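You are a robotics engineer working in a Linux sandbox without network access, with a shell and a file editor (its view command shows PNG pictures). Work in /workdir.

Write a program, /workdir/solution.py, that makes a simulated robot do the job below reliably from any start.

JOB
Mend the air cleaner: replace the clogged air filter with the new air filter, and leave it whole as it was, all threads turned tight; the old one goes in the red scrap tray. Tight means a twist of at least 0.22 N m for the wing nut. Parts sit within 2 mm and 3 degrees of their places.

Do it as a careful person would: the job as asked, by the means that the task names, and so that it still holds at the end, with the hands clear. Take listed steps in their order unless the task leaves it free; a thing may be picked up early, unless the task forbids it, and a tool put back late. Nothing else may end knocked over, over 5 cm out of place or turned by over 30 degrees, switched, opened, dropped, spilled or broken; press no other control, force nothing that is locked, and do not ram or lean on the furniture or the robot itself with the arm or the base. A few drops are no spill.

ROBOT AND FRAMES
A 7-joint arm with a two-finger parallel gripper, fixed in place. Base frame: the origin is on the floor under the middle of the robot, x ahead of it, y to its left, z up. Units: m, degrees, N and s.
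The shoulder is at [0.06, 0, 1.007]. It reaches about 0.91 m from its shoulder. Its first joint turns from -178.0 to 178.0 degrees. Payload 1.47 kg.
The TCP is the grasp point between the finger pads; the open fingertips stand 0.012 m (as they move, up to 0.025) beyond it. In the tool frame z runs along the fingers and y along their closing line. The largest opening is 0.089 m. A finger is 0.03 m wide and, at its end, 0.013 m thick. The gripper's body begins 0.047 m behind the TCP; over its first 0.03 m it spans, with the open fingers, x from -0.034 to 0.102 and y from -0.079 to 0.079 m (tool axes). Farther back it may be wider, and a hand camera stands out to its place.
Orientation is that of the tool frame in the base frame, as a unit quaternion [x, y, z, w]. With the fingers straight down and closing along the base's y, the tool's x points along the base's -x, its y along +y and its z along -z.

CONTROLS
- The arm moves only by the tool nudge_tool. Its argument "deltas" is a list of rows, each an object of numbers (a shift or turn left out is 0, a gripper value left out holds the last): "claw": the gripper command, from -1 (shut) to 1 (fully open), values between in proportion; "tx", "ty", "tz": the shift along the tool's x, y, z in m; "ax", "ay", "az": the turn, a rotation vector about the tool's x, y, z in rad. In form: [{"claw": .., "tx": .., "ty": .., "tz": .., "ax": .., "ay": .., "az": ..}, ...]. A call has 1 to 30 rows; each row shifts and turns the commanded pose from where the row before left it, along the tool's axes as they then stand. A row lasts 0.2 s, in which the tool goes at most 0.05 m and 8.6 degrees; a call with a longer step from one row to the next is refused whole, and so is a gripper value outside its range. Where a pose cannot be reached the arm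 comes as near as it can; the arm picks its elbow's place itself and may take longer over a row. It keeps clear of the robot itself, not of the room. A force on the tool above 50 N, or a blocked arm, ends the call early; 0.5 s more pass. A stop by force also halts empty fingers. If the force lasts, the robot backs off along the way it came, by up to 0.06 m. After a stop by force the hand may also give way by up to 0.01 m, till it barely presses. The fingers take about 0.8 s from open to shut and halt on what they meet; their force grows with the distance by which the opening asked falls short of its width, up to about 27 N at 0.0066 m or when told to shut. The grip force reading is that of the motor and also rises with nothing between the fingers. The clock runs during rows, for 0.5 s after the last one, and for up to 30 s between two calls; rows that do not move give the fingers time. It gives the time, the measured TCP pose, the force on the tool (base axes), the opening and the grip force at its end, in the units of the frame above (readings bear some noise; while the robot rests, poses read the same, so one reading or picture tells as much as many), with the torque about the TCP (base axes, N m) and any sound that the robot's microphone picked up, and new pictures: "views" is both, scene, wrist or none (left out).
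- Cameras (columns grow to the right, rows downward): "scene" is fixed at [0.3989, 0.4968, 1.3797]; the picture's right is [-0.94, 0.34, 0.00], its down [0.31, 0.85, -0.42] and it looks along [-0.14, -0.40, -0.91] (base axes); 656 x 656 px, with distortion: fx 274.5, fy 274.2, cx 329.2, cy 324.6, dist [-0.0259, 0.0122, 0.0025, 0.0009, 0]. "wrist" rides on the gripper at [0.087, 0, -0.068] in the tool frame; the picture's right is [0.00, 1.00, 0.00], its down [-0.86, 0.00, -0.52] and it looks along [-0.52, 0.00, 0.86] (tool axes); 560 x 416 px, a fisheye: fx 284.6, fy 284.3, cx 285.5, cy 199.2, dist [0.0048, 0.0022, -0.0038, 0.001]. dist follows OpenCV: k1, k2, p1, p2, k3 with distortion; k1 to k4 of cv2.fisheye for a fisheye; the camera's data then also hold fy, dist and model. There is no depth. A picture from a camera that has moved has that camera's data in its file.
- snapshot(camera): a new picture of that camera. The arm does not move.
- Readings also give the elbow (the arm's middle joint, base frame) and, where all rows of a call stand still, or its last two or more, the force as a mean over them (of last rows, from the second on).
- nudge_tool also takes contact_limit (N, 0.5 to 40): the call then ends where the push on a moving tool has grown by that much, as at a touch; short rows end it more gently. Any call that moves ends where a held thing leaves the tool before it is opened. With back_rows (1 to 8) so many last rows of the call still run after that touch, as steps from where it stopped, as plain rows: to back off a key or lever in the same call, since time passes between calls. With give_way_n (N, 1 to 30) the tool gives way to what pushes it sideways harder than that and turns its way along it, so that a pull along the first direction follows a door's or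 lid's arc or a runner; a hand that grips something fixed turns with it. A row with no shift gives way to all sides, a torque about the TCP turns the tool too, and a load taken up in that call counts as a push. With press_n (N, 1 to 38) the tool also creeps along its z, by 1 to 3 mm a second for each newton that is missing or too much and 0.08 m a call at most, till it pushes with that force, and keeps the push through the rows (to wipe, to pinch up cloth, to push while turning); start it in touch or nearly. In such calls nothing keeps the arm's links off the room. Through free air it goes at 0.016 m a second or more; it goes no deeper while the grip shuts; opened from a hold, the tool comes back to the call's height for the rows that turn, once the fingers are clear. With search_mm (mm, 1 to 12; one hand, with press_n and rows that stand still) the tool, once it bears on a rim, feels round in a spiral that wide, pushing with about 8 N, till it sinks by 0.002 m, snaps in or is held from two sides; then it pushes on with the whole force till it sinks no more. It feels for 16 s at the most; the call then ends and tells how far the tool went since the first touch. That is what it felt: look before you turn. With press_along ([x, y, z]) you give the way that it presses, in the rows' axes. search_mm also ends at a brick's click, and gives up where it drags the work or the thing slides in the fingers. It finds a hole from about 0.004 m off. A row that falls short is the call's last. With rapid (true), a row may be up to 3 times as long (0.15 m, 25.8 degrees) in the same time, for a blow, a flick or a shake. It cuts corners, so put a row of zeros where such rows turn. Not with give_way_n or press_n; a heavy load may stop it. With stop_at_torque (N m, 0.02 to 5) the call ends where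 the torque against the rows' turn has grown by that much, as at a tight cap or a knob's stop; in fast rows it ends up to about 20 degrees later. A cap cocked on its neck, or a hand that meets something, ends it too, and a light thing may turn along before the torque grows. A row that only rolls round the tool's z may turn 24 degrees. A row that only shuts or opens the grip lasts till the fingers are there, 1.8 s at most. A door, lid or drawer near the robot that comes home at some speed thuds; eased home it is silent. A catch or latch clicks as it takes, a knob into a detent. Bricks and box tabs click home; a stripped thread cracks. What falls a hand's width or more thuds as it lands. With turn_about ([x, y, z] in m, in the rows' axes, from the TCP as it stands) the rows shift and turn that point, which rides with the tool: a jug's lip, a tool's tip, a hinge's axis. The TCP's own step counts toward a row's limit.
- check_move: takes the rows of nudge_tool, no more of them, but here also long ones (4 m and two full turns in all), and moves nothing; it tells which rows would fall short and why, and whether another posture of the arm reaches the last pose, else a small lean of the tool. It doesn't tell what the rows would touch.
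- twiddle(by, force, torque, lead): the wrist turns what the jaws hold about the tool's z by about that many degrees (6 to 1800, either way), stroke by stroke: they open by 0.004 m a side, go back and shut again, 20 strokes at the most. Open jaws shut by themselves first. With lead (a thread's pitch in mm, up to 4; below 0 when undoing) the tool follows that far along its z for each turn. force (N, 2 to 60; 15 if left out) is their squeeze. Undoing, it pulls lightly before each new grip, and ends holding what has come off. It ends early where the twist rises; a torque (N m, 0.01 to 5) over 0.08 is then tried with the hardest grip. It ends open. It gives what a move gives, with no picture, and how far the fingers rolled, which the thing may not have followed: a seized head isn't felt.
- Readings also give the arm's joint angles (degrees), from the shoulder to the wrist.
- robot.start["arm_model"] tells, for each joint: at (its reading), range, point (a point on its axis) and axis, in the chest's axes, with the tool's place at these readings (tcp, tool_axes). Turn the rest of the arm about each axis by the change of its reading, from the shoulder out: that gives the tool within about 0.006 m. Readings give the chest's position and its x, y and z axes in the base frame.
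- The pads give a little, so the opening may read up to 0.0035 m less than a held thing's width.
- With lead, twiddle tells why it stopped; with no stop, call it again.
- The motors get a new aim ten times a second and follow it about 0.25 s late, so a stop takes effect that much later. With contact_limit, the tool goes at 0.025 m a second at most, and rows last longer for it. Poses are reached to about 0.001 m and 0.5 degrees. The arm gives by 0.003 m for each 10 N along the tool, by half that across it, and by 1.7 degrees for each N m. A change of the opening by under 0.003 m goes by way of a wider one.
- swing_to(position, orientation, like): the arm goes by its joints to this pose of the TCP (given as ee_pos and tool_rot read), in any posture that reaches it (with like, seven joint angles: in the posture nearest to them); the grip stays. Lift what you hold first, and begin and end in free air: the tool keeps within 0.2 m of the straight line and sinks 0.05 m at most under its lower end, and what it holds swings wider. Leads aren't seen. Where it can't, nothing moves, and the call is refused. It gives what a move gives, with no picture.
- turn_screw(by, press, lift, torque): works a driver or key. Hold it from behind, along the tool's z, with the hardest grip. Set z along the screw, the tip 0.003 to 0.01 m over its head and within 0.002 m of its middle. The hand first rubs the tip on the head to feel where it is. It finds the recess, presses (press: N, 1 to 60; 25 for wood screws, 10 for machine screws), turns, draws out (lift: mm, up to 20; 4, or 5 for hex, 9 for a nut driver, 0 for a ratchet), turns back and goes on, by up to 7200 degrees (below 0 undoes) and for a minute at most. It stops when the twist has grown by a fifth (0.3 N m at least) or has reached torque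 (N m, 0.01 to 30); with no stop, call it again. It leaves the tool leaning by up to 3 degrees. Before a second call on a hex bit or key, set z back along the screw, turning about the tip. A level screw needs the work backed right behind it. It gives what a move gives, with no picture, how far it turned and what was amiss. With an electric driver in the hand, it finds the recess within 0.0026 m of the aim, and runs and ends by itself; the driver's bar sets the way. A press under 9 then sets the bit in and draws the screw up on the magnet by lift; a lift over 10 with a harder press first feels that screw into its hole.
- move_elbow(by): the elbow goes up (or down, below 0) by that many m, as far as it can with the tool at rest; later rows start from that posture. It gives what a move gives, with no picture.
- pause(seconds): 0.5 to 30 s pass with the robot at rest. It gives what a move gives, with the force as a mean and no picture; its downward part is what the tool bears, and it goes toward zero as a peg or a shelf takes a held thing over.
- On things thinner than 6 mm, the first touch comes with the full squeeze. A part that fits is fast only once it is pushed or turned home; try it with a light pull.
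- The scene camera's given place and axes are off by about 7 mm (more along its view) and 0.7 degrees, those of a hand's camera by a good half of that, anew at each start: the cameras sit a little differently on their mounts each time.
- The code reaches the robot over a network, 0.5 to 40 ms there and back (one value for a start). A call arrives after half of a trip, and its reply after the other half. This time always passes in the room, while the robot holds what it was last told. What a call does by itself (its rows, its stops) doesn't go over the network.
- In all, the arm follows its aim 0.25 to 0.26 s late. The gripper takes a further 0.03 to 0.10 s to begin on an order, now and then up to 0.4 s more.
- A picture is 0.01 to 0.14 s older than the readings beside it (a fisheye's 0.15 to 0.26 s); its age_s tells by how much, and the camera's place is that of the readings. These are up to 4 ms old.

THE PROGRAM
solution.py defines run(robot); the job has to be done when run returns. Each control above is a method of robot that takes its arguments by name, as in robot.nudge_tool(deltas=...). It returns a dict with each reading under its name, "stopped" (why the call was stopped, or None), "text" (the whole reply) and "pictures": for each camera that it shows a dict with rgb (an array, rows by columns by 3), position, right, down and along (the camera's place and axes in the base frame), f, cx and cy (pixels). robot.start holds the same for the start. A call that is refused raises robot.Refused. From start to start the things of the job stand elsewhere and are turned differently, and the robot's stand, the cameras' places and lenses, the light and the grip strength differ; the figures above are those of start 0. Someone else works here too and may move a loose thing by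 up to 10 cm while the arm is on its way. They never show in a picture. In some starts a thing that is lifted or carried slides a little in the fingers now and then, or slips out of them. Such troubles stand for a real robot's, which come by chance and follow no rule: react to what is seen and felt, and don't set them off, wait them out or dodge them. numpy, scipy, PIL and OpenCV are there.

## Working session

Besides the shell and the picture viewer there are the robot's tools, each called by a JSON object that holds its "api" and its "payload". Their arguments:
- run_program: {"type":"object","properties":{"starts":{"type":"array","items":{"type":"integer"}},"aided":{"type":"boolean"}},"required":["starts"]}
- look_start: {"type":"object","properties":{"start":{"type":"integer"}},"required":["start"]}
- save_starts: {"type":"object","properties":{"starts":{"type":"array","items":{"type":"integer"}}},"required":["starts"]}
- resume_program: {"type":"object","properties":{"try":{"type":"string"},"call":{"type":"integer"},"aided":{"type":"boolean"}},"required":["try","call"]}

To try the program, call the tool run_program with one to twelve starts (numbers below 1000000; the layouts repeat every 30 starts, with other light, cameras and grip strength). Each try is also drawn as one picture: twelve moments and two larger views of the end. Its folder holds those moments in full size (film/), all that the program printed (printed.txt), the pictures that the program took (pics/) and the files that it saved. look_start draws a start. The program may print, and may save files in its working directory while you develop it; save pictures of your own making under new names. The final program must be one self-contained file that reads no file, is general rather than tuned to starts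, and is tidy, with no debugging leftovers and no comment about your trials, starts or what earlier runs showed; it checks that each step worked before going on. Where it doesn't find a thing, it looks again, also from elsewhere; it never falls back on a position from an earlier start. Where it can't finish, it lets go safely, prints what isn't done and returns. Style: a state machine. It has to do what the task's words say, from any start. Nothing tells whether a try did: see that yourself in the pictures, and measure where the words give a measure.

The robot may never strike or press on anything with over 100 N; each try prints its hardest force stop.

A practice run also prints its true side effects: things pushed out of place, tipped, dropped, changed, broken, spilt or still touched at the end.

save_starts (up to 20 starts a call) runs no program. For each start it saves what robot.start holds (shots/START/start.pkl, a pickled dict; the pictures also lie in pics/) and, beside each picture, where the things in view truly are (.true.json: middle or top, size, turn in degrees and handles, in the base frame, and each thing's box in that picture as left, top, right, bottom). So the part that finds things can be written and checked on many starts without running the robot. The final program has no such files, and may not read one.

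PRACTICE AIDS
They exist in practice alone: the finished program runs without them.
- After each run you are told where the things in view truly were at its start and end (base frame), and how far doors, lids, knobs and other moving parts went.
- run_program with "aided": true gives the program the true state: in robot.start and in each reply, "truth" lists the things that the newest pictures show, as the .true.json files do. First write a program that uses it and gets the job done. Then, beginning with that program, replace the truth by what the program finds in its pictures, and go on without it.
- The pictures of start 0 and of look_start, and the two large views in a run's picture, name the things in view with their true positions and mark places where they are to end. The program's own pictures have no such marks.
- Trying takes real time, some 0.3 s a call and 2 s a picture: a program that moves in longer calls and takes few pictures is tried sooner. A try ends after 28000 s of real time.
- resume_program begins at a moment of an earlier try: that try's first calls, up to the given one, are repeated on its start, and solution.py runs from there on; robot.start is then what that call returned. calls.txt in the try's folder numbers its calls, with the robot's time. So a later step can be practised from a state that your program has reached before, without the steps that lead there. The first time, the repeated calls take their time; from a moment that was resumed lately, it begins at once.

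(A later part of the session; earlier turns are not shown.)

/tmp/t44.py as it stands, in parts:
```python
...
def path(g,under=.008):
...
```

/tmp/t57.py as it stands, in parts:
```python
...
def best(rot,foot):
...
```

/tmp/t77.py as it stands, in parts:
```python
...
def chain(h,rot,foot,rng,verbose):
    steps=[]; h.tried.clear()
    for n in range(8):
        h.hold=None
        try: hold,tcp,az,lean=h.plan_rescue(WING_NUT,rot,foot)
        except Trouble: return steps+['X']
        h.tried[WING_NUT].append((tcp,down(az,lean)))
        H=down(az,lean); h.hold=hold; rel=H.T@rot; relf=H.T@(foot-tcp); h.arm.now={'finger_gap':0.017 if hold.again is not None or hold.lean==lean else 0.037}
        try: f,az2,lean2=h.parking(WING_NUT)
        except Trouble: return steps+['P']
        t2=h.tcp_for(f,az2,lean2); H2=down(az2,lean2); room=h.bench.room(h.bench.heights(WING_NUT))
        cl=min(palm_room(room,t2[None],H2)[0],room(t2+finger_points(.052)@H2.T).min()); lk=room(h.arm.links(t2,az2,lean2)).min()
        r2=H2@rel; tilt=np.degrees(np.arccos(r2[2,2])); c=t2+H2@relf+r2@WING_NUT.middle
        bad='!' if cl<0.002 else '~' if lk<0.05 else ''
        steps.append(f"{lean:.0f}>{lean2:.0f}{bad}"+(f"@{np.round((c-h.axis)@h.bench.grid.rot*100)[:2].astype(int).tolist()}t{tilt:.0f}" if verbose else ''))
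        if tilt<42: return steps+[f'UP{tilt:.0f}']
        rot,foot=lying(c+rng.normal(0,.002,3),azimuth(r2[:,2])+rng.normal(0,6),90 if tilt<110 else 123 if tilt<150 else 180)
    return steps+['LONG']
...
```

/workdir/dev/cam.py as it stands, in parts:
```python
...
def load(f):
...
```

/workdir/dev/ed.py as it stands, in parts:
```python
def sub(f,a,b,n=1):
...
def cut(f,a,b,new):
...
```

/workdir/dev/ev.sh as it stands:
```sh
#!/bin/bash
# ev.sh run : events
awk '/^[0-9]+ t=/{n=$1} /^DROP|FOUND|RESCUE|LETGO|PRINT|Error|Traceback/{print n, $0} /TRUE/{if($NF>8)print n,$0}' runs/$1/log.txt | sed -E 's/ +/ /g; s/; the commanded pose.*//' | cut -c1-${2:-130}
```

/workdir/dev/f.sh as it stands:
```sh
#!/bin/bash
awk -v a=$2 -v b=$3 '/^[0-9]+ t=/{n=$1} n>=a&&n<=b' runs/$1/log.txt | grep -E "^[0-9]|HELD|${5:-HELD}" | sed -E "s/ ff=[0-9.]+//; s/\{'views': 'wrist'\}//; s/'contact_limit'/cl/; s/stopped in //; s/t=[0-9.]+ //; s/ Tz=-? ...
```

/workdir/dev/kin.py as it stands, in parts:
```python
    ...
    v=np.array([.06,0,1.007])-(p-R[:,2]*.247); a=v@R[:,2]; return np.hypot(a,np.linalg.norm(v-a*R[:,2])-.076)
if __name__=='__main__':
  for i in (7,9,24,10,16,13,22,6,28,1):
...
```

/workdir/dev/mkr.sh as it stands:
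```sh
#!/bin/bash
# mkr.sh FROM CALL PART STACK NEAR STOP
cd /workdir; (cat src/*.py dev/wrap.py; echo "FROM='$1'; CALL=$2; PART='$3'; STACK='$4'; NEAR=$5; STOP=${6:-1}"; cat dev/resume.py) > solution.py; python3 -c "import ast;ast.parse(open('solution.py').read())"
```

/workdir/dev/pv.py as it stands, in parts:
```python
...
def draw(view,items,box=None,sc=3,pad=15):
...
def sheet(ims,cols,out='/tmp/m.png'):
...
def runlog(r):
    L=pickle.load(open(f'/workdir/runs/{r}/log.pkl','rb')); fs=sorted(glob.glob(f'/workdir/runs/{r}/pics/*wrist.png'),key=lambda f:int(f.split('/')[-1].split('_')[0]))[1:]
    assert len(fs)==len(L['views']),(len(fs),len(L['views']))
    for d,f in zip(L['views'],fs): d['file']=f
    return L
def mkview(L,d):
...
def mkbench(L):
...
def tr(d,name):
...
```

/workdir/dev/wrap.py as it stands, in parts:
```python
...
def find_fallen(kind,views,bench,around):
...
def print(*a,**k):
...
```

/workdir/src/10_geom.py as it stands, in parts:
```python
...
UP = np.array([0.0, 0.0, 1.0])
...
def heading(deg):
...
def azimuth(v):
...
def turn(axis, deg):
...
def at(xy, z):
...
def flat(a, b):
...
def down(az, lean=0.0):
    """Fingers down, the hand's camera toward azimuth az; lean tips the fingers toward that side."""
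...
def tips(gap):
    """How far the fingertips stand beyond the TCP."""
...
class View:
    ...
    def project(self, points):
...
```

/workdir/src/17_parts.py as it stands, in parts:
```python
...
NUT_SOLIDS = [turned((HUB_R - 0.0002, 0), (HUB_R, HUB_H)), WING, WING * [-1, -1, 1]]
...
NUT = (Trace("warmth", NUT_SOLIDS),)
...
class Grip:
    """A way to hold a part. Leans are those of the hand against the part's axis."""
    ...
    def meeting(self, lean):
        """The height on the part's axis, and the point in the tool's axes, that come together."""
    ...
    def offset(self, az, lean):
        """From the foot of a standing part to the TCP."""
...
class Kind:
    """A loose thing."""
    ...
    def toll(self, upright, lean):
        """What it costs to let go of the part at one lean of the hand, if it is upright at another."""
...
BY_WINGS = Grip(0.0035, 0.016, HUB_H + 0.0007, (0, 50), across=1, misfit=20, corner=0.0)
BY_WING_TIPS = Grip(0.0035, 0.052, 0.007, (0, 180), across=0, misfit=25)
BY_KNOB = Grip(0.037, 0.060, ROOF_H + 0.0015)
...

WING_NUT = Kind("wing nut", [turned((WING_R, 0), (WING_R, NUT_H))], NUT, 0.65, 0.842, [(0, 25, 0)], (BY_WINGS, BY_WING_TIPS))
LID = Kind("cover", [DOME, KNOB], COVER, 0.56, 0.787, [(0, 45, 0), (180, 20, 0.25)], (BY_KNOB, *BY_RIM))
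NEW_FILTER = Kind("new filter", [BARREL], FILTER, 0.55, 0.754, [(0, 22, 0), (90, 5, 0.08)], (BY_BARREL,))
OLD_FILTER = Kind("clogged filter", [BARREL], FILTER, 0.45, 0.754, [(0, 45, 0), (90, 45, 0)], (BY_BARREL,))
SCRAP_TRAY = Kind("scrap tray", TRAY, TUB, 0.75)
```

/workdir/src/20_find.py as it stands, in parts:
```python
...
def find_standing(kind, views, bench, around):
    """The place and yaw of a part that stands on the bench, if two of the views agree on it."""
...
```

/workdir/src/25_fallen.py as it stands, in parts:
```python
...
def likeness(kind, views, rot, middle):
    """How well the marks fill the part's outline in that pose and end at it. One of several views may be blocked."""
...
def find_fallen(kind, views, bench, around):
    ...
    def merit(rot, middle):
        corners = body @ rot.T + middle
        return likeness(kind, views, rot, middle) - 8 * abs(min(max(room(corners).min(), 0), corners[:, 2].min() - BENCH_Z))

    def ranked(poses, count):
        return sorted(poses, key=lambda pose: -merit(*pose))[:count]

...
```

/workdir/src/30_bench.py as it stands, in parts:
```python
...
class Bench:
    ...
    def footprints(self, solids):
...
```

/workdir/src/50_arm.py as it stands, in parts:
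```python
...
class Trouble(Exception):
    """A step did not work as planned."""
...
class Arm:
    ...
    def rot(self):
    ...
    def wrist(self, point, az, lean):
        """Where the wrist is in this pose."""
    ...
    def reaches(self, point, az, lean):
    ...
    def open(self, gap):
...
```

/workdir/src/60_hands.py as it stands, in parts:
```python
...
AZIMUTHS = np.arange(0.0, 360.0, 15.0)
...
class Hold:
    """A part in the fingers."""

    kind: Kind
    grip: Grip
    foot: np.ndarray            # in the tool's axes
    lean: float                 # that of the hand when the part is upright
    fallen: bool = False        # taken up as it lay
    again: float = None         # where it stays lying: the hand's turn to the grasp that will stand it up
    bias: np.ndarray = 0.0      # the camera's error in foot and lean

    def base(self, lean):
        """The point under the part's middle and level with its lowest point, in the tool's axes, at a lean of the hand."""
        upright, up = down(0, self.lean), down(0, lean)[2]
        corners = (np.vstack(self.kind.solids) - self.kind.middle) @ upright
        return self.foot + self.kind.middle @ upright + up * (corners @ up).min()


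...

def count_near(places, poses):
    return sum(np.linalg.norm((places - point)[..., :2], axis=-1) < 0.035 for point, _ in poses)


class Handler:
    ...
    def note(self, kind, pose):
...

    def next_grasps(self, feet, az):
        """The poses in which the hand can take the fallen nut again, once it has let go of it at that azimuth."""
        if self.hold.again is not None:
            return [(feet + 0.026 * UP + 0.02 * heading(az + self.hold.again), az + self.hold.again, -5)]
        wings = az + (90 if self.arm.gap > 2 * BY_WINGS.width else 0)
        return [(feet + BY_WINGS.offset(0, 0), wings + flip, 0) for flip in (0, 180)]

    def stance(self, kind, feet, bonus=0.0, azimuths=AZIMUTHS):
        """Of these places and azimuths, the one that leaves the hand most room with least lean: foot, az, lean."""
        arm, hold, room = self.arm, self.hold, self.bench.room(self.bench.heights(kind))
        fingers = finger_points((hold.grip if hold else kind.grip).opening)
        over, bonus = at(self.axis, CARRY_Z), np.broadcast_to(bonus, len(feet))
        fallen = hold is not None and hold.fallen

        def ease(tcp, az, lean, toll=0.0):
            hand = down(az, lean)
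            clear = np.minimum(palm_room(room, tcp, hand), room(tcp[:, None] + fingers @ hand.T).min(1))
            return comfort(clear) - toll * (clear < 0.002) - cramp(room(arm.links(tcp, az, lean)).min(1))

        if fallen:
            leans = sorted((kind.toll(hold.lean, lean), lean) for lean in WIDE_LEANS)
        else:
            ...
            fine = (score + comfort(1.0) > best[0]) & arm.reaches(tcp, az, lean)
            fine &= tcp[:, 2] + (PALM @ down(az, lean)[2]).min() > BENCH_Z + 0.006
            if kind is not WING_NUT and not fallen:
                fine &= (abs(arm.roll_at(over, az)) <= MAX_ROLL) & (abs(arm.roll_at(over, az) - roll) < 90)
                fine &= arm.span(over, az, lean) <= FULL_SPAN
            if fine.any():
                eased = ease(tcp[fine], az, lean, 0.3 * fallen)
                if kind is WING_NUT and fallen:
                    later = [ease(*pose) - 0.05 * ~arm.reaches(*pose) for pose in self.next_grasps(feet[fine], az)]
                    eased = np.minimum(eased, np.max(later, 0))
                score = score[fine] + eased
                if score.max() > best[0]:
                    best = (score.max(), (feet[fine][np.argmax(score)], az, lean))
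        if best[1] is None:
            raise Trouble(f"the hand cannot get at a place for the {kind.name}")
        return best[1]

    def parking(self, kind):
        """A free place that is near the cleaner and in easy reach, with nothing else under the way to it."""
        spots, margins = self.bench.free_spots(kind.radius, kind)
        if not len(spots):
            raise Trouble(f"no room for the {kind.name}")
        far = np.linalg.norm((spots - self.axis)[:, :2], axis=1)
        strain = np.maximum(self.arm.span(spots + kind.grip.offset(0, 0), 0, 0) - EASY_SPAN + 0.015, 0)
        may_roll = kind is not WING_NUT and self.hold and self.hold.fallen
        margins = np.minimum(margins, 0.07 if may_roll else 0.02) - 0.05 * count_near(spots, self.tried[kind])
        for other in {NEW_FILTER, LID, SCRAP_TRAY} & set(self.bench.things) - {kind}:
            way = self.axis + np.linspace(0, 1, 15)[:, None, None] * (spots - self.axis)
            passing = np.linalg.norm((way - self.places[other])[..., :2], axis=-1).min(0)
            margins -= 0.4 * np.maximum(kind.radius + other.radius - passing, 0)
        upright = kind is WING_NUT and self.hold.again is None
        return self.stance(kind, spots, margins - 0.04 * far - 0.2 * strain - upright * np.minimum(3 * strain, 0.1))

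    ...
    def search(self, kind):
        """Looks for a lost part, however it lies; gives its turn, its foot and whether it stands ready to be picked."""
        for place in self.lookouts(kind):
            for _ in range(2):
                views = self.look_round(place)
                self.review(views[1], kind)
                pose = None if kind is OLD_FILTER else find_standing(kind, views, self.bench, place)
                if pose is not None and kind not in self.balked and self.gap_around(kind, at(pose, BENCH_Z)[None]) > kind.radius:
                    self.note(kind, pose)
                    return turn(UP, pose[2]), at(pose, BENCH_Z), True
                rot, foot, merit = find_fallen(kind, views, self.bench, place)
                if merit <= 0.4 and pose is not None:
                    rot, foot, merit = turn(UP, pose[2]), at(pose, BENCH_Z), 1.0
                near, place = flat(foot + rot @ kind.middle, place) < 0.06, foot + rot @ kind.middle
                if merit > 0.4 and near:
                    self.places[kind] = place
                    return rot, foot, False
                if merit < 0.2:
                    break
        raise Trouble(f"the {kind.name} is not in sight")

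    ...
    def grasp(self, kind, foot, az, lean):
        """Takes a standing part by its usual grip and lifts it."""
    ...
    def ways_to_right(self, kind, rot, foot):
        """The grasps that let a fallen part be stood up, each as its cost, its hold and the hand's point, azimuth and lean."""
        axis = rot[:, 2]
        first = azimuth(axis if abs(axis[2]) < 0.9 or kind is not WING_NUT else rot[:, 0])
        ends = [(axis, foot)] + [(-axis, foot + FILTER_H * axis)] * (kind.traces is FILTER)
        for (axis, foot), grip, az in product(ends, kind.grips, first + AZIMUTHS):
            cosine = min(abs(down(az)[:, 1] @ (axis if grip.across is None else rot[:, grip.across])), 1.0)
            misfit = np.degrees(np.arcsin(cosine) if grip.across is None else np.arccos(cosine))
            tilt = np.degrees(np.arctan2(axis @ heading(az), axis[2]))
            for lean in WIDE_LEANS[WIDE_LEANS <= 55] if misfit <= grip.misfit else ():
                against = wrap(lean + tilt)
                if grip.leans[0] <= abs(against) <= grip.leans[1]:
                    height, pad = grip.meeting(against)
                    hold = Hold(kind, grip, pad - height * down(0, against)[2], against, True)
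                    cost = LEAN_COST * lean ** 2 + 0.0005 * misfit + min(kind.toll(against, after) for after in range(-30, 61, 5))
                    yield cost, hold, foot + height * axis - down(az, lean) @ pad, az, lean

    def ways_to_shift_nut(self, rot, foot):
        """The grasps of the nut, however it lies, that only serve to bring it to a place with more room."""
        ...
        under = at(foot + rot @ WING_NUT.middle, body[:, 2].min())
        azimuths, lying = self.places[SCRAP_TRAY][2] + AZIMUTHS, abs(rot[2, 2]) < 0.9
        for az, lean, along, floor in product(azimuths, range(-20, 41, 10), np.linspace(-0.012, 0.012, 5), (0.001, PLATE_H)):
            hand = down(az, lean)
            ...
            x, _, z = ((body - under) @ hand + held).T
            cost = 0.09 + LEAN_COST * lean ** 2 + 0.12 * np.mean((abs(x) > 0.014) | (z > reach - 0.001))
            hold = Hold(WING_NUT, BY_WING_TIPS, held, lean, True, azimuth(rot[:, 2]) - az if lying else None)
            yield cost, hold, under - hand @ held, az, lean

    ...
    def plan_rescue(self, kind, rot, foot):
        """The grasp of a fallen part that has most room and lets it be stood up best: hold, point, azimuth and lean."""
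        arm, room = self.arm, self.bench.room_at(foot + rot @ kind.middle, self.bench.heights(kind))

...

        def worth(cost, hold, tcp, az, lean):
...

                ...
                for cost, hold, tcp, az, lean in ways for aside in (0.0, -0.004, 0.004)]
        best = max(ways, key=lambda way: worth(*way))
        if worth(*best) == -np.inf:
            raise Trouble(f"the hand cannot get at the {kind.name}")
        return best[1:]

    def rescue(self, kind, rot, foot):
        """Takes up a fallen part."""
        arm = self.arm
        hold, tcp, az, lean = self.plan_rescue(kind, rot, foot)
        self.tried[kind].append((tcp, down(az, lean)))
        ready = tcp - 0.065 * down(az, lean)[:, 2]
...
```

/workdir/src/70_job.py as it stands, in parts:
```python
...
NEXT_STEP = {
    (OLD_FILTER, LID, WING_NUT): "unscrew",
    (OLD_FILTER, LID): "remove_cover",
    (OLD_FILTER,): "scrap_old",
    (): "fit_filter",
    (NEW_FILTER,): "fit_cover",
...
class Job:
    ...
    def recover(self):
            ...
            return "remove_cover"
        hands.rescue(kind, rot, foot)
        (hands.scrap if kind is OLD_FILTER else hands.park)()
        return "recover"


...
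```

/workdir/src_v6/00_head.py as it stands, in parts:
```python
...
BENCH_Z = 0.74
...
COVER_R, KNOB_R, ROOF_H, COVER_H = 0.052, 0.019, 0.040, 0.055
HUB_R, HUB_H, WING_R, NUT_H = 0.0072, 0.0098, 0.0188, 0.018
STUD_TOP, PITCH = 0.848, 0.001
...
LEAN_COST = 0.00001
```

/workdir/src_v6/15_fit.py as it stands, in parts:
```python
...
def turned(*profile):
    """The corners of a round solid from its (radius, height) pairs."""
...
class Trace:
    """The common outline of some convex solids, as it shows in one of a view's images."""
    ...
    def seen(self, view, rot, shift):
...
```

```bash
cd /workdir; cat > /tmp/e4.py <<'EOF'
exec(open('/workdir/dev/ed.py').read())
sub('00_head.py','HUB_R, HUB_H, WING_R, NUT_H = 0.0072, 0.0098, 0.0188, 0.018','HUB_R, HUB_H, WING_R, WING_TIP_H, NUT_H = 0.0072, 0.0098, 0.0188, 0.014, 0.018')
sub('17_parts.py','BY_WING_TIPS = Grip(0.0035, 0.052, 0.007, (0, 180), across=0, misfit=25)','BY_WING_TIPS = Grip(0.0035, 0.050, 0.007, (0, 180), across=0, misfit=25)')
sub('17_parts.py','''WING_NUT = Kind("wing nut", [turned((WING_R, 0), (WING_R, NUT_H))], NUT, 0.65, 0.842, [(0, 25, 0)], (BY_WINGS, BY_WING_TIPS))''',
'''WING_NUT = Kind("wing nut", [turned((WING_R, 0), (WING_R, NUT_H))], NUT, 0.65, 0.842,
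                [(0, 35, 0), (90, 8, 0.15), (123, 12, 0.3), (180, 5, 0.45)], (BY_WINGS, BY_WING_TIPS))''')
sub('60_hands.py','''def count_near(''','''def wing_tip_pad(lean, above):
    """The point of the pads that takes the nut's wing tips, if these are that far above what the nut lies on."""
    sine, cosine = np.sin(np.radians(lean)), np.cos(np.radians(lean))
    aside = 0.008 * np.clip(3 * sine, -1, 1)
    deeper = np.clip((above - 0.001 - (0.015 - abs(aside)) * abs(sine)) / cosine, 0.002, 0.007)
    return np.array([-aside, 0.0, tips(2 * WING_R) - deeper])


def count_near(''')
sub('60_hands.py','''        for (axis, foot), grip, az in product(ends, kind.grips, first + AZIMUTHS):''','''        lowest = (np.vstack(kind.shape) @ rot[2]).min()
        for (axis, foot), grip, az in product(ends, kind.grips, first + AZIMUTHS):''')
sub('60_hands.py','''                    height, pad = grip.meeting(against)
''','''                    height, pad = grip.meeting(against)
                    if grip is BY_WING_TIPS:
                        height, pad = WING_TIP_H, wing_tip_pad(lean, WING_TIP_H * axis[2] - lowest)
''')
cut('60_hands.py','    def next_grasps','    def stance','''    def next_grasps(self, feet, az, lean):
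        """The poses in which the hand can take the fallen nut again, once it has let go of it so."""
        top = self.hold.top
        if top is None and abs(self.hold.lean - lean) > 50:
            top = 0 if self.hold.lean > lean else 180
        if top is None:
            wings = az + (90 if self.arm.gap > 2 * BY_WINGS.width else 0)
            return [(feet + BY_WINGS.offset(0, 0), wings + flip, 0) for flip in (0, 180)]
        wing_tips = feet + HUB_R * UP + 0.005 * heading(az + top)
        return [(wing_tips - down(az + top + flip, tip) @ wing_tip_pad(tip, HUB_R), az + top + flip, tip) for flip, tip in ((0, -15), (180, 35))]

''')
sub('60_hands.py','''    again: float = None         # where it stays lying: the hand's turn to the grasp that will stand it up''','''    top: float = None           # of a nut that stays lying: where its top points, counted from the hand's azimuth''')
sub('60_hands.py','''        arm, hold, room = self.arm, self.hold, self.bench.room(self.bench.heights(kind))
''','''        arm, hold, heights = self.arm, self.hold, self.bench.heights(kind)
        fallen = hold is not None and hold.fallen
        if fallen and kind is WING_NUT:
            heights = np.maximum(heights, self.bench.footprints([np.vstack(self.bench.things[SCRAP_TRAY])]))
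        room = self.bench.room(heights)
''')
sub('60_hands.py','''np.broadcast_to(bonus, len(feet))
        fallen = hold is not None and hold.fallen
''','''np.broadcast_to(bonus, len(feet))
''')
sub('60_hands.py','''later = [ease(*pose) - 0.05 * ~arm.reaches(*pose) for pose in self.next_grasps(feet[fine], az)]''','''later = [ease(*pose, 0.05) - 0.08 * ~arm.reaches(*pose) for pose in self.next_grasps(feet[fine], az, lean)]''')
sub('60_hands.py','self.hold.again is None','self.hold.top is None')
sub('60_hands.py','''        azimuths, lying = self.places[SCRAP_TRAY][2] + AZIMUTHS, abs(rot[2, 2]) < 0.9
''','''        azimuths, tilt = self.places[SCRAP_TRAY][2] + AZIMUTHS, np.degrees(np.arccos(np.clip(rot[2, 2], -1, 1)))
        top, least = azimuth(rot[:, 2 if tilt < 155 else 1]), max(WING_NUT.toll(tilt, 0) - 0.06, 0.09)
''')
sub('60_hands.py','cost = 0.09 + LEAN_COST','cost = least + LEAN_COST')
sub('60_hands.py','azimuth(rot[:, 2]) - az if lying else None)','top - az if tilt > 25 else None)')
EOF
python3 /tmp/e4.py; sed -i 's/hold.again is not None/hold.top is not None/' /tmp/t77.py; export OMP_NUM_THREADS=1 OPENBLAS_NUM_THREADS=1; (python3 /tmp/t77.py 0 1 90 28,26,27,10,1 > /tmp/c0.txt &  python3 /tmp/t77.py 0 1 90 22,23,14,0,17 > /tmp/c1.txt; wait); cat /tmp/c0.txt /tmp/c1.txt
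```

```text
1 [3, 62] 10>15~@[9, -11]t88 25>25@[10, 7]t90 25>-5@[28, -1]t61 25>-25@[29, 4]t40 UP40 | 10>-15~@[11, -12]t107 25>25@[10, 7]t90 25>-5@[28, -1]t60 25>-25@[29, 4]t40 UP40
10 [29, 57] 10>55@[27, -11]t47 -15>40@[29, 2]t38 UP38 | X
26 [17, 62] 15>15@[11, 7]t90 30>-25~@[29, -6]t35 UP35 | 30>-25@[10, 5]t38 UP38
27 [22, 62] 30>25@[11, -10]t91 25>-25@[10, -5]t40 UP40 | -10>10@[14, -11]t109 25>-25@[10, -4]t40 UP40
28 [19, 62] 10>15@[13, -12]t89 25>-25@[10, 7]t42 25>25@[10, -5]t90 25>25@[10, 0]t90 25>-20!@[-11, 7]t45 25>-25@[10, 7]t40 UP40 | 10>10@[10, 6]t90 25>25@[10, -5]t90 -10>45@[10, 2]t35 UP35
0 [23, -53] 25>-30@[9, -11]t38 UP38 | -10>45@[-6, -12]t38 UP38
14 [18, 61] 20>-35@[28, 4]t38 UP38 | 25>-30@[28, 4]t38 UP38
17 [38, -38] 5>60@[-5, -12]t35 UP35 | 55>-20@[-2, -12]t21 UP21
22 [34, 57] -15>40@[11, -6]t38 UP38 | 10>55~@[11, -5]t45 20>-25@[10, 4]t47 0>5@[13, -8]t94 25>-30~@[27, -11]t35 UP35
23 [18, 61] 20>20@[11, -11]t90 25>-25@[10, 4]t42 0>10@[14, -11]t97 25>-25@[10, 4]t40 UP40 | 25>-25@[10, 4]t42 0>5@[11, -9]t92 25>-25@[10, 4]t40 UP40
```

```bash
cd /workdir; cat > /tmp/e5.py <<'EOF'
exec(open('/workdir/dev/ed.py').read())
sub('17_parts.py','(0, 35, 0), (90, 8','(0, 33, 0), (90, 8')
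sub('60_hands.py','corners = (np.vstack(self.kind.solids) - self.kind.middle) @ upright','corners = (np.vstack(self.kind.shape) - self.kind.middle) @ upright')
sub('60_hands.py','''        lowest = (np.vstack(kind.shape) @ rot[2]).min()
''','''        lowest = (np.vstack(kind.shape) @ rot[2]).min()
        afters = range(-20, 46, 5) if kind is WING_NUT else range(-30, 61, 5)
''')
sub('60_hands.py','for after in range(-30, 61, 5))','for after in afters)')
sub('/tmp/t77.py',"return steps+['X']","return steps+['X'+str(np.round((foot-h.axis)@h.bench.grid.rot*1e3))+str({getattr(k,'name',k):np.round((at(p,0)-h.axis)@h.bench.grid.rot*1e3)[:2] for k,p in h.places.items()})]")
EOF
python3 /tmp/e5.py; export OMP_NUM_THREADS=1 OPENBLAS_NUM_THREADS=1; (python3 /tmp/t77.py 0 1 90 28,26,27,10,1 > /tmp/c0.txt &  python3 /tmp/t77.py 0 1 90 22,23,14,0,17 > /tmp/c1.txt; wait); cat /tmp/c0.txt /tmp/c1.txt
```

```text
1 [3, 62] 10>15~@[9, -11]t88 30>25@[10, 7]t85 -15>25@[-10, 7]t52 10>-15@[12, -11]t115 20>-5@[28, -1]t98 -15>30~@[-27, 3]t45 10>20@[17, -12]t100 35>-20@[29, 4]t35 UP35 | 10>-15@[11, -11]t115 15>-5@[28, -1]t103 -15>25@[-10, 7]t50 10>10@[10, 7]t90 -15>30~@[-27, 3]t45 10>20@[15, -12]t100 35>-20@[29, 4]t38 UP38
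10 [29, 57] 10>-5@[27, -11]t104 -15>45@[29, 2]t30 UP30 | X[-127.  -88.  747.]{'scrap tray': array([179.,   4.]), 'new filter': array([-140.,  -22.]), 'cover': array([-140.,   70.])}
26 [17, 62] 20>15@[11, 6]t95 -15>45@[10, 2]t30 UP30 | 30>-25~@[29, -6]t38 UP38
27 [22, 62] 30>25@[11, -10]t91 -15>40~@[10, -5]t35 UP35 | -10>10@[14, -11]t109 -15>40~@[10, -5]t35 UP35
28 [19, 62] 10>15@[13, -12]t89 35>-20@[10, 7]t38 UP38 | 10>15@[27, -11]t91 -20>40@[10, 7]t33 UP33
0 [23, -53] 0>0@[12, -11]t90 -25>35@[-7, -11]t30 UP30 | 40>-25@[9, -12]t25 UP25
14 [18, 61] 20>-35~@[28, 4]t38 UP38 | 10>15@[26, -10]t89 -15>40@[28, 4]t35 UP35
17 [38, -38] 10>10@[-8, -11]t90 -25>35@[-13, -12]t30 UP30 | 40>-25@[-1, -11]t29 UP29
22 [34, 57] -15>40@[11, -6]t38 UP38 | 10>10@[12, -5]t90 -15>40~@[27, -11]t35 UP35
23 [18, 61] 20>20@[11, -11]t90 35>-20@[10, 4]t38 UP38 | 20>20@[10, -11]t90 40>-20@[10, 4]t30 UP30
```

```bash
cd /workdir; cat > /tmp/e6.py <<'EOF'
exec(open('/workdir/dev/ed.py').read())
sub('60_hands.py','''        best = max(ways, key=lambda way: worth(*way))
        if worth(*best) == -np.inf:
            raise Trouble(f"the hand cannot get at the {kind.name}")
        return best[1:]

    def rescue(self, kind, rot, foot):
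        """Takes up a fallen part."""
        arm = self.arm
        hold, tcp, az, lean = self.plan_rescue(kind, rot, foot)
''','''        best = max(ways, key=lambda way: worth(*way))
        return best[1:] if worth(*best) > -np.inf else None

    def rescue(self, hold, tcp, az, lean):
        """Takes up a fallen part by that grasp."""
        arm, kind = self.arm, hold.kind
''')
sub('60_hands.py','lets it be stood up best: hold, point, azimuth and lean."""','lets it be stood up best (hold, point, azimuth, lean), or None."""')
sub('70_job.py','''        hands.rescue(kind, rot, foot)
''','''        grasp = hands.plan_rescue(kind, rot, foot)
        if grasp is None and kind is WING_NUT and NEW_FILTER not in self.stack:
            print("recover: the wing nut is left lying until the bench is clearer")
            hands.note(kind, at(foot, 0))
            return NEXT_STEP[self.stack]
        if grasp is None:
            raise Trouble(f"the hand cannot get at the {kind.name}")
        hands.rescue(*grasp)
''')
sub('/tmp/t77.py',"        except Trouble: return steps+['X'","        except TypeError: return steps+['X'")
EOF
python3 /tmp/e6.py; export OMP_NUM_THREADS=1 OPENBLAS_NUM_THREADS=1; (python3 /tmp/t77.py 0 1 123 28,26,0,3 > /tmp/c0.txt &  python3 /tmp/t77.py 0 1 180 28,17,0 > /tmp/c1.txt; wait); cat /tmp/c0.txt /tmp/c1.txt; dev/f.sh 046_start118 114 122 130; dev/f.sh 046_start118 174 180 130
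```

```text
0 [23, -53] 5>-20@[11, -11]t98 -25>35@[-7, -11]t30 UP30 | 20>-15@[26, -12]t89 40>-20@[8, -12]t30 UP30
3 [17, 61] 10>35@[12, 7]t98 -15>30@[-24, 7]t45 0>-20@[11, 3]t110 -15>40~@[10, 7]t35 UP35 | 20>-10@[12, 7]t93 30>-25~@[-18, 7]t35 UP35
26 [17, 62] 20>45@[29, -5]t98 -10>45~@[11, 7]t35 UP35 | 25>-10@[12, 7]t89 35>-25~@[29, -6]t33 UP33
28 [19, 62] 10>15@[13, -12]t122 25>0@[10, -5]t99 -15>45@[10, 7]t33 UP33 | 15>35@[11, 6]t104 0>-10@[28, -9]t99 -15>20@[10, -4]t56 -15>-15@[10, 0]t90 -15>45@[10, 7]t30 UP30
0 [23, -53] -20>65@[23, -12]t95 -15>45@[10, -11]t30 UP30 | -35>50@[18, -12]t95 -15>45@[-7, -11]t30 UP30
17 [38, -38] 55>-30@[10, -11]t95 -15>45@[-8, -12]t30 UP30 | 55>-30@[10, -11]t95 -15>45@[-8, -12]t30 UP30
28 [19, 62] 10>10@[10, -11]t180 -20>25@[11, 6]t135 0>25@[10, -4]t98 -15>-15@[10, 0]t90 -15>45@[10, 7]t30 UP30 | 25>-25@[10, 6]t130 5>-15@[-11, 7]t103 25>25@[10, -5]t90 -15>-15@[10, 0]t90 -15>45@[10, 7]t30 UP30
114 lift/rise/feel 6 {cl: 12.0} p=[632.9 307.3 913.0] az=118.3 L=-0.1 gap=3.3 F=[0.5 0.7 -0.3] q3=10 q7=-87 
115 lift/check_hold/look 1 p=[632.9 307.3 913.0] az=118.3 L=-0.1 gap=3.3 F=[0.1 -0.2 -0.1] q3=10 q7=-87 
 HELD wing nut [-0.3 -0.0 26.0] yaw -62.0 tilt 0
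116 park/carry/travel/go/go 8 p=[722.9 176.1 906.1] az=118.2 L=-0.2 gap=0.0 F=[0.4 -1.6 -0.4] q3=8 q7=-101 STOP row 7: the held th
117 withdraw/open 2 p=[722.2 177.1 906.3] az=118.2 L=-0.1 gap=15.0 F=[0.1 -0.1 0.2] q3=8 q7=-101 
118 withdraw/rise/go/go 4 p=[719.5 176.6 939.3] az=118.2 L=-0.1 gap=15.0 F=[-0.4 -0.1 0.0] q3=8 q7=-101 
119 search/look_round/travel/go/go 8 p=[632.8 307.3 939.8] az=118.2 L=-0.1 gap=15.0 F=[-0.4 0.3 0.3] q3=11 q7=-86 
120 search/look_round/travel/go/go 8 p=[633.2 306.8 940.1] az=91.1 L=30.3 gap=15.0 F=[0.2 0.1 0.1] q3=18 q7=-83 
121 search/look_round/travel/go/go 8 p=[738.5 195.2 966.3] az=91.2 L=29.5 gap=15.0 F=[0.1 -0.1 0.5] q3=15 q7=-86 
122 search/look_round/look 1 p=[738.3 195.5 966.4] az=91.2 L=29.5 gap=15.0 F=[-0.1 -0.1 0.1] q3=15 q7=-86 
174 search/look_round/travel/go/go 6 p=[700.8 242.4 963.8] az=-54.3 L=8.0 gap=73.6 F=[0.5 0.0 0.5] q3=-23 q7=72 
175 search/look_round/look 1 p=[700.7 242.5 963.9] az=-54.3 L=8.0 gap=73.6 F=[0.0 0.1 -0.1] q3=-23 q7=72 
176 search/look_round/go/go 13 p=[700.6 240.8 965.8] az=20.4 L=1.9 gap=73.6 F=[-0.2 -0.1 0.3] q3=-8 q7=-2 
177 search/look_round/look 1 p=[700.6 240.7 966.0] az=20.4 L=2.1 gap=73.6 F=[-0.1 0.0 0.0] q3=-8 q7=-2 
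178 search/look_round/go/go 13 p=[700.4 240.0 964.5] az=95.7 L=8.3 gap=73.7 F=[0.1 0.2 0.3] q3=8 q7=-77 
179 search/look_round/look 1 p=[700.4 240.1 964.6] az=95.6 L=8.3 gap=73.7 F=[-0.1 0.0 -0.0] q3=8 q7=-77 
180 rescue/open 2 p=[700.4 240.1 964.6] az=95.6 L=8.3 gap=52.0 F=[0.0 -0.0 0.2] q3=8 q7=-77 
```

```bash
cd /workdir; dev/f.sh 046_start118 168 174 130 | tail -5; dev/mkr.sh 046_start118 173 WING_NUT '(OLD_FILTER,)' '[0.684,0.222,0.747]' 14
```

```text
170 scrap/set_down/release/rise/go/go 6 p=[483.0 438.6 939.5] az=44.9 L=-2.8 gap=74.1 F=[-0.0 -0.2 0.4] q3=-1 q7=1 
171 look 1 p=[483.0 438.6 939.1] az=44.9 L=-2.9 gap=73.5 F=[-0.1 0.1 -0.0] q3=-1 q7=1 
172 search/look_round/travel/go/go 9 p=[633.5 307.8 940.2] az=45.0 L=-3.0 gap=73.5 F=[0.2 0.1 0.2] q3=-3 q7=-18 
173 search/look_round/travel/go/go 16 p=[633.4 307.5 939.9] az=-54.4 L=8.0 gap=74.1 F=[-0.1 -0.0 -0.1] q3=-24 q7=80 
174 search/look_round/travel/go/go 6 p=[700.8 242.4 963.8] az=-54.3 L=8.0 gap=73.6 F=[0.5 0.0 0.5] q3=-23 q7=72 
```

{"api": "resume_program", "payload": {"try": "046_start118", "call": 173, "aided": true}}

```text
start 118: the program ran to its end; ended at 658 s after 111 calls; force stops 0; side effects: none; picture: runs/047_start118/film.png
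truly, at the start (base frame, m): new air filter middle [0.759, 0.224, 0.775], turned -166.0 degrees; air cleaner cover middle [0.633, 0.308, 0.814], turned 135.0 degrees; wing nut middle [0.633, 0.308, 0.851], turned 135.0 degrees; scrap top [0.484, 0.435, 0.744], turned 131.0 degrees; red scrap tray middle [0.484, 0.435, 0.756], turned 131.0 degrees
truly, at the end (base frame, m): new air filter middle [0.759, 0.224, 0.775], turned -166.0 degrees; air cleaner cover middle [0.718, 0.125, 0.768], turned 135.0 degrees; wing nut middle [0.689, 0.212, 0.749], turned -12.0 degrees; clogged air filter middle [0.482, 0.438, 0.779], turned 90.0 degrees; scrap top [0.484, 0.435, 0.744], turned 131.0 degrees; air cleaner leaflet middle [0.449, 0.158, 0.873], turned 136.0 degrees; oil plunger middle [0.936, 0.096, 0.756], turned 135.0 degrees; red scrap tray middle [0.484, 0.435, 0.756], turned 131.0 degrees; rotor screw middle [0.963, 0.069, 0.755], turned 135.0 degrees; rotor screw middle [0.989, 0.044, 0.755], turned 135.0 degrees; rotor screw middle [1.014, 0.019, 0.755], turned 135.0 degrees
recover: a part slipped out of the fingers
The air cleaner is mended.
```

```bash
cd /workdir; dev/ev.sh $(ls runs | tail -1); dev/mkr.sh 042_start86 143 WING_NUT '(OLD_FILTER,LID)' '[0.316,0.737,0.749]' 14; dev/f.sh 042_start86 141 144 130
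```

```text
175 TRUE wing nut [710 263 747] yaw -103.0 tilt 90
179 FOUND wing nut [710 263 747] tilt 90 toward -14 merit 0.8 from axis 89
187 RESCUE wing nut grip 1 against 0 lean 0 gap 0.1
188 PRINT recover: a part slipped out of the fingers
195 TRUE wing nut [712 264 747] yaw -109.0 tilt 90
199 FOUND wing nut [712 263 747] tilt 90 toward -20 merit 0.73 from axis 90
207 RESCUE wing nut grip 1 against 10 lean 10 gap 13.3
217 LETGO lean -5 of 10
224 TRUE wing nut [503 572 747] yaw -116.0 tilt 90
228 FOUND wing nut [503 571 747] tilt 90 toward -26 merit 0.69 from axis 294
236 RESCUE wing nut grip 1 against 10 lean 10 gap 18.0
246 LETGO lean 25 of 10
251 TRUE wing nut [635 462 747] yaw 169.0 tilt 90
255 FOUND wing nut [636 462 747] tilt 90 toward -99 merit 0.79 from axis 154
264 RESCUE wing nut grip 1 against -55 lean 35 gap 37.8
273 LETGO lean -15 of -55
284 PRINT The air cleaner is mended.
141 search/look_round/go/go 13 p=[298.0 614.9 964.7] az=-6.0 L=-0.0 gap=49.8 F=[0.1 -0.0 0.3] q3=5 q7=76 
142 search/look_round/look 1 p=[297.9 615.0 964.7] az=-6.0 L=-0.0 gap=49.8 F=[-0.0 0.0 0.1] q3=5 q7=76 
143 search/look_round/travel/go/go 7 p=[292.4 667.1 964.8] az=-4.1 L=30.1 gap=49.8 F=[0.5 0.2 -0.0] q3=-6 q7=88 
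144 search/look_round/look 1 p=[292.7 667.0 965.2] az=-4.1 L=30.1 gap=49.8 F=[-0.0 -0.1 -0.3] q3=-6 q7=88 
```

{"api": "resume_program", "payload": {"try": "042_start86", "call": 143, "aided": true}}

```text
start 86: the program ran to its end; ended at 611 s after 128 calls; force stops 0; side effects: none; picture: runs/048_start86/film.png
truly, at the start (base frame, m): new air filter middle [0.454, 0.548, 0.775], turned 150.0 degrees; air cleaner cover middle [0.23, 0.615, 0.814], turned 180.0 degrees; wing nut middle [0.23, 0.615, 0.851], turned 180.0 degrees; scrap top [0.027, 0.603, 0.744], turned 163.0 degrees; air cleaner leaflet middle [0.239, 0.384, 0.873], turned -179.0 degrees; short socket wrench middle [0.62, 0.55, 0.807], turned -90.0 degrees
truly, at the end (base frame, m): new air filter middle [0.454, 0.548, 0.775], turned 150.0 degrees; air cleaner cover middle [0.23, 0.615, 0.815], turned 180.0 degrees; wing nut middle [0.131, 0.714, 0.749], turned -67.0 degrees; red scrap tray middle [0.027, 0.603, 0.756], turned 163.0 degrees; air cleaner leaflet middle [0.239, 0.384, 0.873], turned -179.0 degrees
recover: the wing nut is not in the fingers
recover: the wing nut is not in the fingers
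recover: the wing nut is not in the fingers
The air cleaner is mended.
```

```bash
cd /workdir; dev/ev.sh $(ls runs | tail -1)
```

```text
144 TRUE wing nut [316 737 749] yaw -115.0 tilt 180
148 FOUND wing nut [315 734 756] tilt 69 toward -109 merit 0.67 from axis 146
156 RESCUE wing nut grip 0 against -49 lean 20 gap 0.2
157 PRINT recover: the wing nut is not in the fingers
168 FOUND wing nut [315 734 756] tilt 69 toward -105 merit 0.68 from axis 146
177 RESCUE wing nut grip 0 against -48 lean 20 gap 0.0
178 PRINT recover: the wing nut is not in the fingers
189 FOUND wing nut [315 734 757] tilt 71 toward -109 merit 0.68 from axis 146
200 RESCUE wing nut grip 0 against -46 lean 25 gap 0.0
201 PRINT recover: the wing nut is not in the fingers
212 FOUND wing nut [317 740 756] tilt 65 toward 68 merit 0.68 from axis 153
221 RESCUE wing nut grip 1 against 30 lean 30 gap 14.9
231 LETGO lean 15 of 30
237 TRUE wing nut [125 545 749] yaw -8.0 tilt 180
241 FOUND wing nut [125 543 749] tilt 180 toward 99 merit 0.82 from axis 127
250 RESCUE wing nut grip 1 against 0 lean 0 gap 14.7
260 LETGO lean 10 of 0
267 TRUE wing nut [131 714 749] yaw -67.0 tilt 180
271 PRINT The air cleaner is mended.
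```

```bash
cd /workdir; cat > /tmp/t78.py <<'EOF'
exec(open('/workdir/dev/pv.py').read())
K={x.name:x for x in (WING_NUT,LID,NEW_FILTER,OLD_FILTER,SCRAP_TRAY)}
def resumed(r):
    L=pickle.load(open(f'/workdir/runs/{r}/log.pkl','rb')); fs=sorted(glob.glob(f'/workdir/runs/{r}/pics/*wrist.png'),key=lambda f:int(f.split('/')[-1].split('_')[0]))[-len(L['views']):]
    for d,f in zip(L['views'],fs): d['file']=f
    return L
if __name__=='__main__':
  ims=[]
  for r,call in [a.split(':') for a in sys.argv[1:]]:
    L=resumed(r); b=mkbench(L)
    ds=[d for d in L['views'] if 'look_round' in d['where'] and d['call']<=int(call)][-3:]
    dd=[d for d in L['views'] if 'drop' in d and d['call']<=int(call)][-1]
    b.things={K.get(n,n):s for n,s in dd['drop'][2].items()}
    t=next(tr(d,'wing nut') for d in ds if tr(d,'wing nut')); vs=[mkview(L,d) for d in ds]; c=np.array(t['centre'])
    rot,foot,m=find_fallen(WING_NUT,vs,b,c)
    print(r,call,'found tilt',round(np.degrees(np.arccos(np.clip(rot[2,2],-1,1)))),(foot+rot@WING_NUT.middle-c)*1e3,round(m,2),'standing',find_standing(WING_NUT,vs,b,c))
    for tilt in (0,180):
        R=turn(UP,t['yaw'])@turn([1,0,0],tilt)
        print('  ',tilt,max(round(likeness(WING_NUT,vs,turn(UP,a)@R,c+[dx,dy,0]),2) for a in (0,) for dx in (-.001,0,.001) for dy in (-.001,0,.001)))
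    for v in vs:
        u=v.project(c).astype(int); bx=np.r_[u-32,u+32]
        ims.append(draw(v,[(Trace('marks',NUT_SOLIDS).seen(v,rot,foot)[0],(0,0,255))],bx,3))
    for v in vs:
        u=v.project(c).astype(int); ims.append(cv2.resize(np.repeat((v.marks[u[1]-32:u[1]+32,u[0]-32:u[0]+32,None]*255).astype(np.uint8),3,2),None,fx=3,fy=3))
  sheet(ims,6)
EOF
python3 /tmp/t78.py 048_start86:148 048_start86:212 048_start86:241 048_start86:271
```

```text
048_start86 148 found tilt 69 [-0.997  -2.9458  7.407 ] 0.67 standing None
   0 0.52
   180 0.62
048_start86 212 found tilt 90 [-1.3987 -2.9498  9.8751] 0.62 standing None
   0 0.53
   180 0.63
048_start86 241 found tilt 180 [-0.2352 -1.7994  0.    ] 0.82 standing None
   0 0.42
   180 0.76
048_start86 271 found tilt 65 [ 0.6349 -3.048   6.7118] 0.71 standing [  0.1316   0.7127 114.4098]
   0 0.56
   180 0.67
```

View /tmp/m.png

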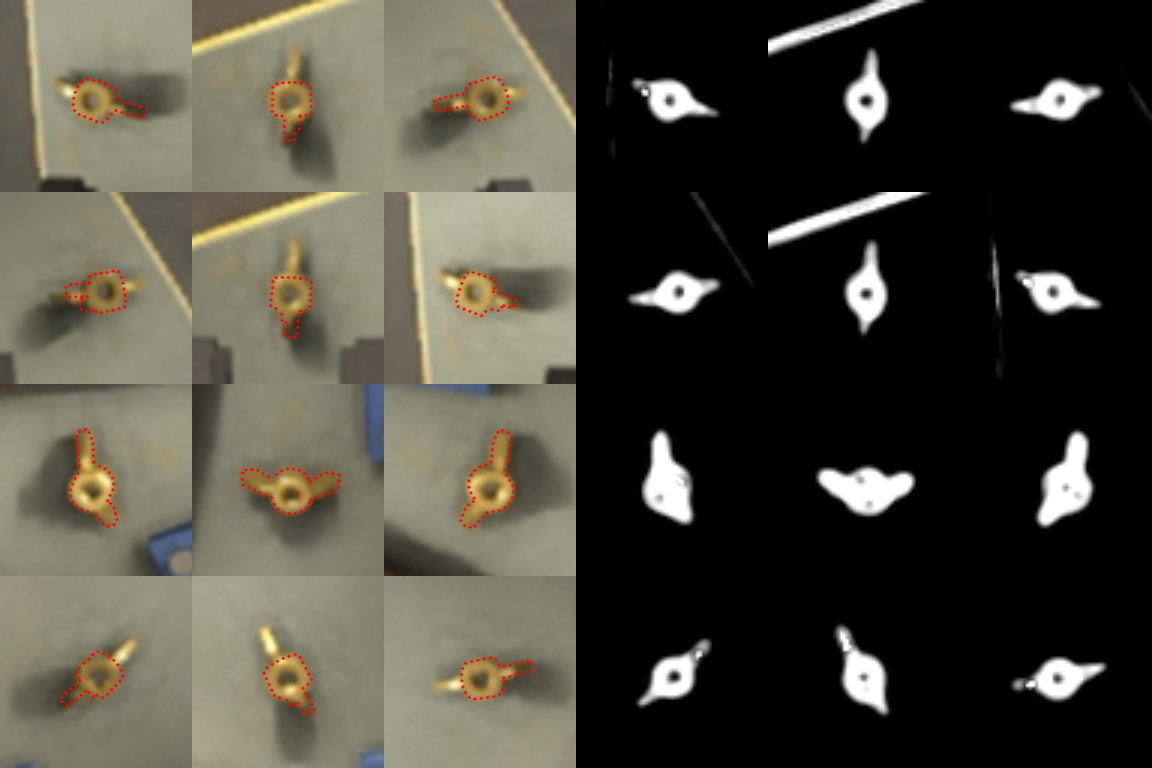

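```bash
cd /workdir; cat > /tmp/e7.py <<'EOF'
exec(open('/workdir/dev/ed.py').read())
sub('25_fallen.py','''        corners = body @ rot.T + middle
        return likeness(kind, views, rot, middle) - 8 * abs(min(max(room(corners).min(), 0), corners[:, 2].min() - BENCH_Z))
''','''        corners = body @ rot.T + middle
        unborne = abs(min(max(room(corners).min(), 0), corners[:, 2].min() - BENCH_Z))
        on_one_wing = max(abs(rot[2, 0]) - 0.3, 0) if kind is WING_NUT else 0.0
        return likeness(kind, views, rot, middle) - 8 * unborne - 0.2 * on_one_wing
''')
EOF
python3 /tmp/e7.py; cat > /tmp/t79.py <<'EOF'
exec(open('/tmp/t78.py').read().split("if __name__")[0])
import os,re
part=int(sys.argv[1]); n=0; out=[]
for r in sorted(os.listdir('runs')):
    if int(r[:3])<36 or not os.path.exists(f'runs/{r}/log.pkl'): continue
    L=resumed(r); ds=[d for d in L['views'] if 'drop' in d and d['drop'][0]=='wing nut']; seen=set(); cnt=Counter()
    for k in range(0,len(ds)-2,3):
        t=next((tr(d,'wing nut') for d in ds[k:k+3][::-1] if tr(d,'wing nut')),None)
        if not t or t['centre'][2]<.7 or flat(t['centre'],ds[k]['drop'][1])>.06 or tuple(np.round(t['centre'],2)) in seen: continue
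        seen.add(tuple(np.round(t['centre'],2))); cnt[t['tilt']]+=1
        if cnt[t['tilt']]>(2 if t['tilt']!=180 else 5): continue
        n+=1
        if n%2!=part: continue
        b=mkbench(L); b.things={K.get(n,n):s for n,s in ds[k]['drop'][2].items()}
        rot,foot,m=find_fallen(WING_NUT,[mkview(L,d) for d in ds[k:k+3]],b,ds[k]['drop'][1])
        tilt=np.degrees(np.arccos(np.clip(rot[2,2],-1,1))); e=np.linalg.norm(foot+rot@WING_NUT.middle-t['centre'])*1e3
        out.append(abs(tilt-t['tilt'])>15 or e>4)
        if out[-1]: print(r,ds[k+2]['call'],'true',t['tilt'],t['centre'][2],'found',round(tilt),'err',round(e,1),'merit',round(m,2),'wing z',round(rot[2,0],2),flush=True)
print('bad',sum(out),'of',len(out))
EOF
export OMP_NUM_THREADS=1 OPENBLAS_NUM_THREADS=1; time (timeout 560 python3 /tmp/t79.py 0 > /tmp/c0.txt & timeout 560 python3 /tmp/t79.py 1 > /tmp/c1.txt; wait); cat /tmp/c0.txt /tmp/c1.txt
```

```text
bad 0 of 46
bad 0 of 47
real	7m44.010s
user	14m54.911s
sys	0m12.017s
```

```bash
cd /workdir; ls; cat dev/mk.sh; wc -l src/*.py
```

```text
dev
lay.py
pics
runs
shots
solution.py
src
src_v1
src_v2
src_v3
src_v4
src_v5
src_v6
start0
#!/bin/bash
cd /workdir; cat src/*.py dev/wrap.py > solution.py; python3 -m pyflakes solution.py 2>/dev/null | grep -v "redefinition" | head; python3 -c "import ast;ast.parse(open('solution.py').read())"
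   23 src/00_head.py
  194 src/10_geom.py
  123 src/15_fit.py
  102 src/17_parts.py
  112 src/20_find.py
   88 src/25_fallen.py
  123 src/30_bench.py
  215 src/50_arm.py
  516 src/60_hands.py
  371 src/70_job.py
 1867 total
```

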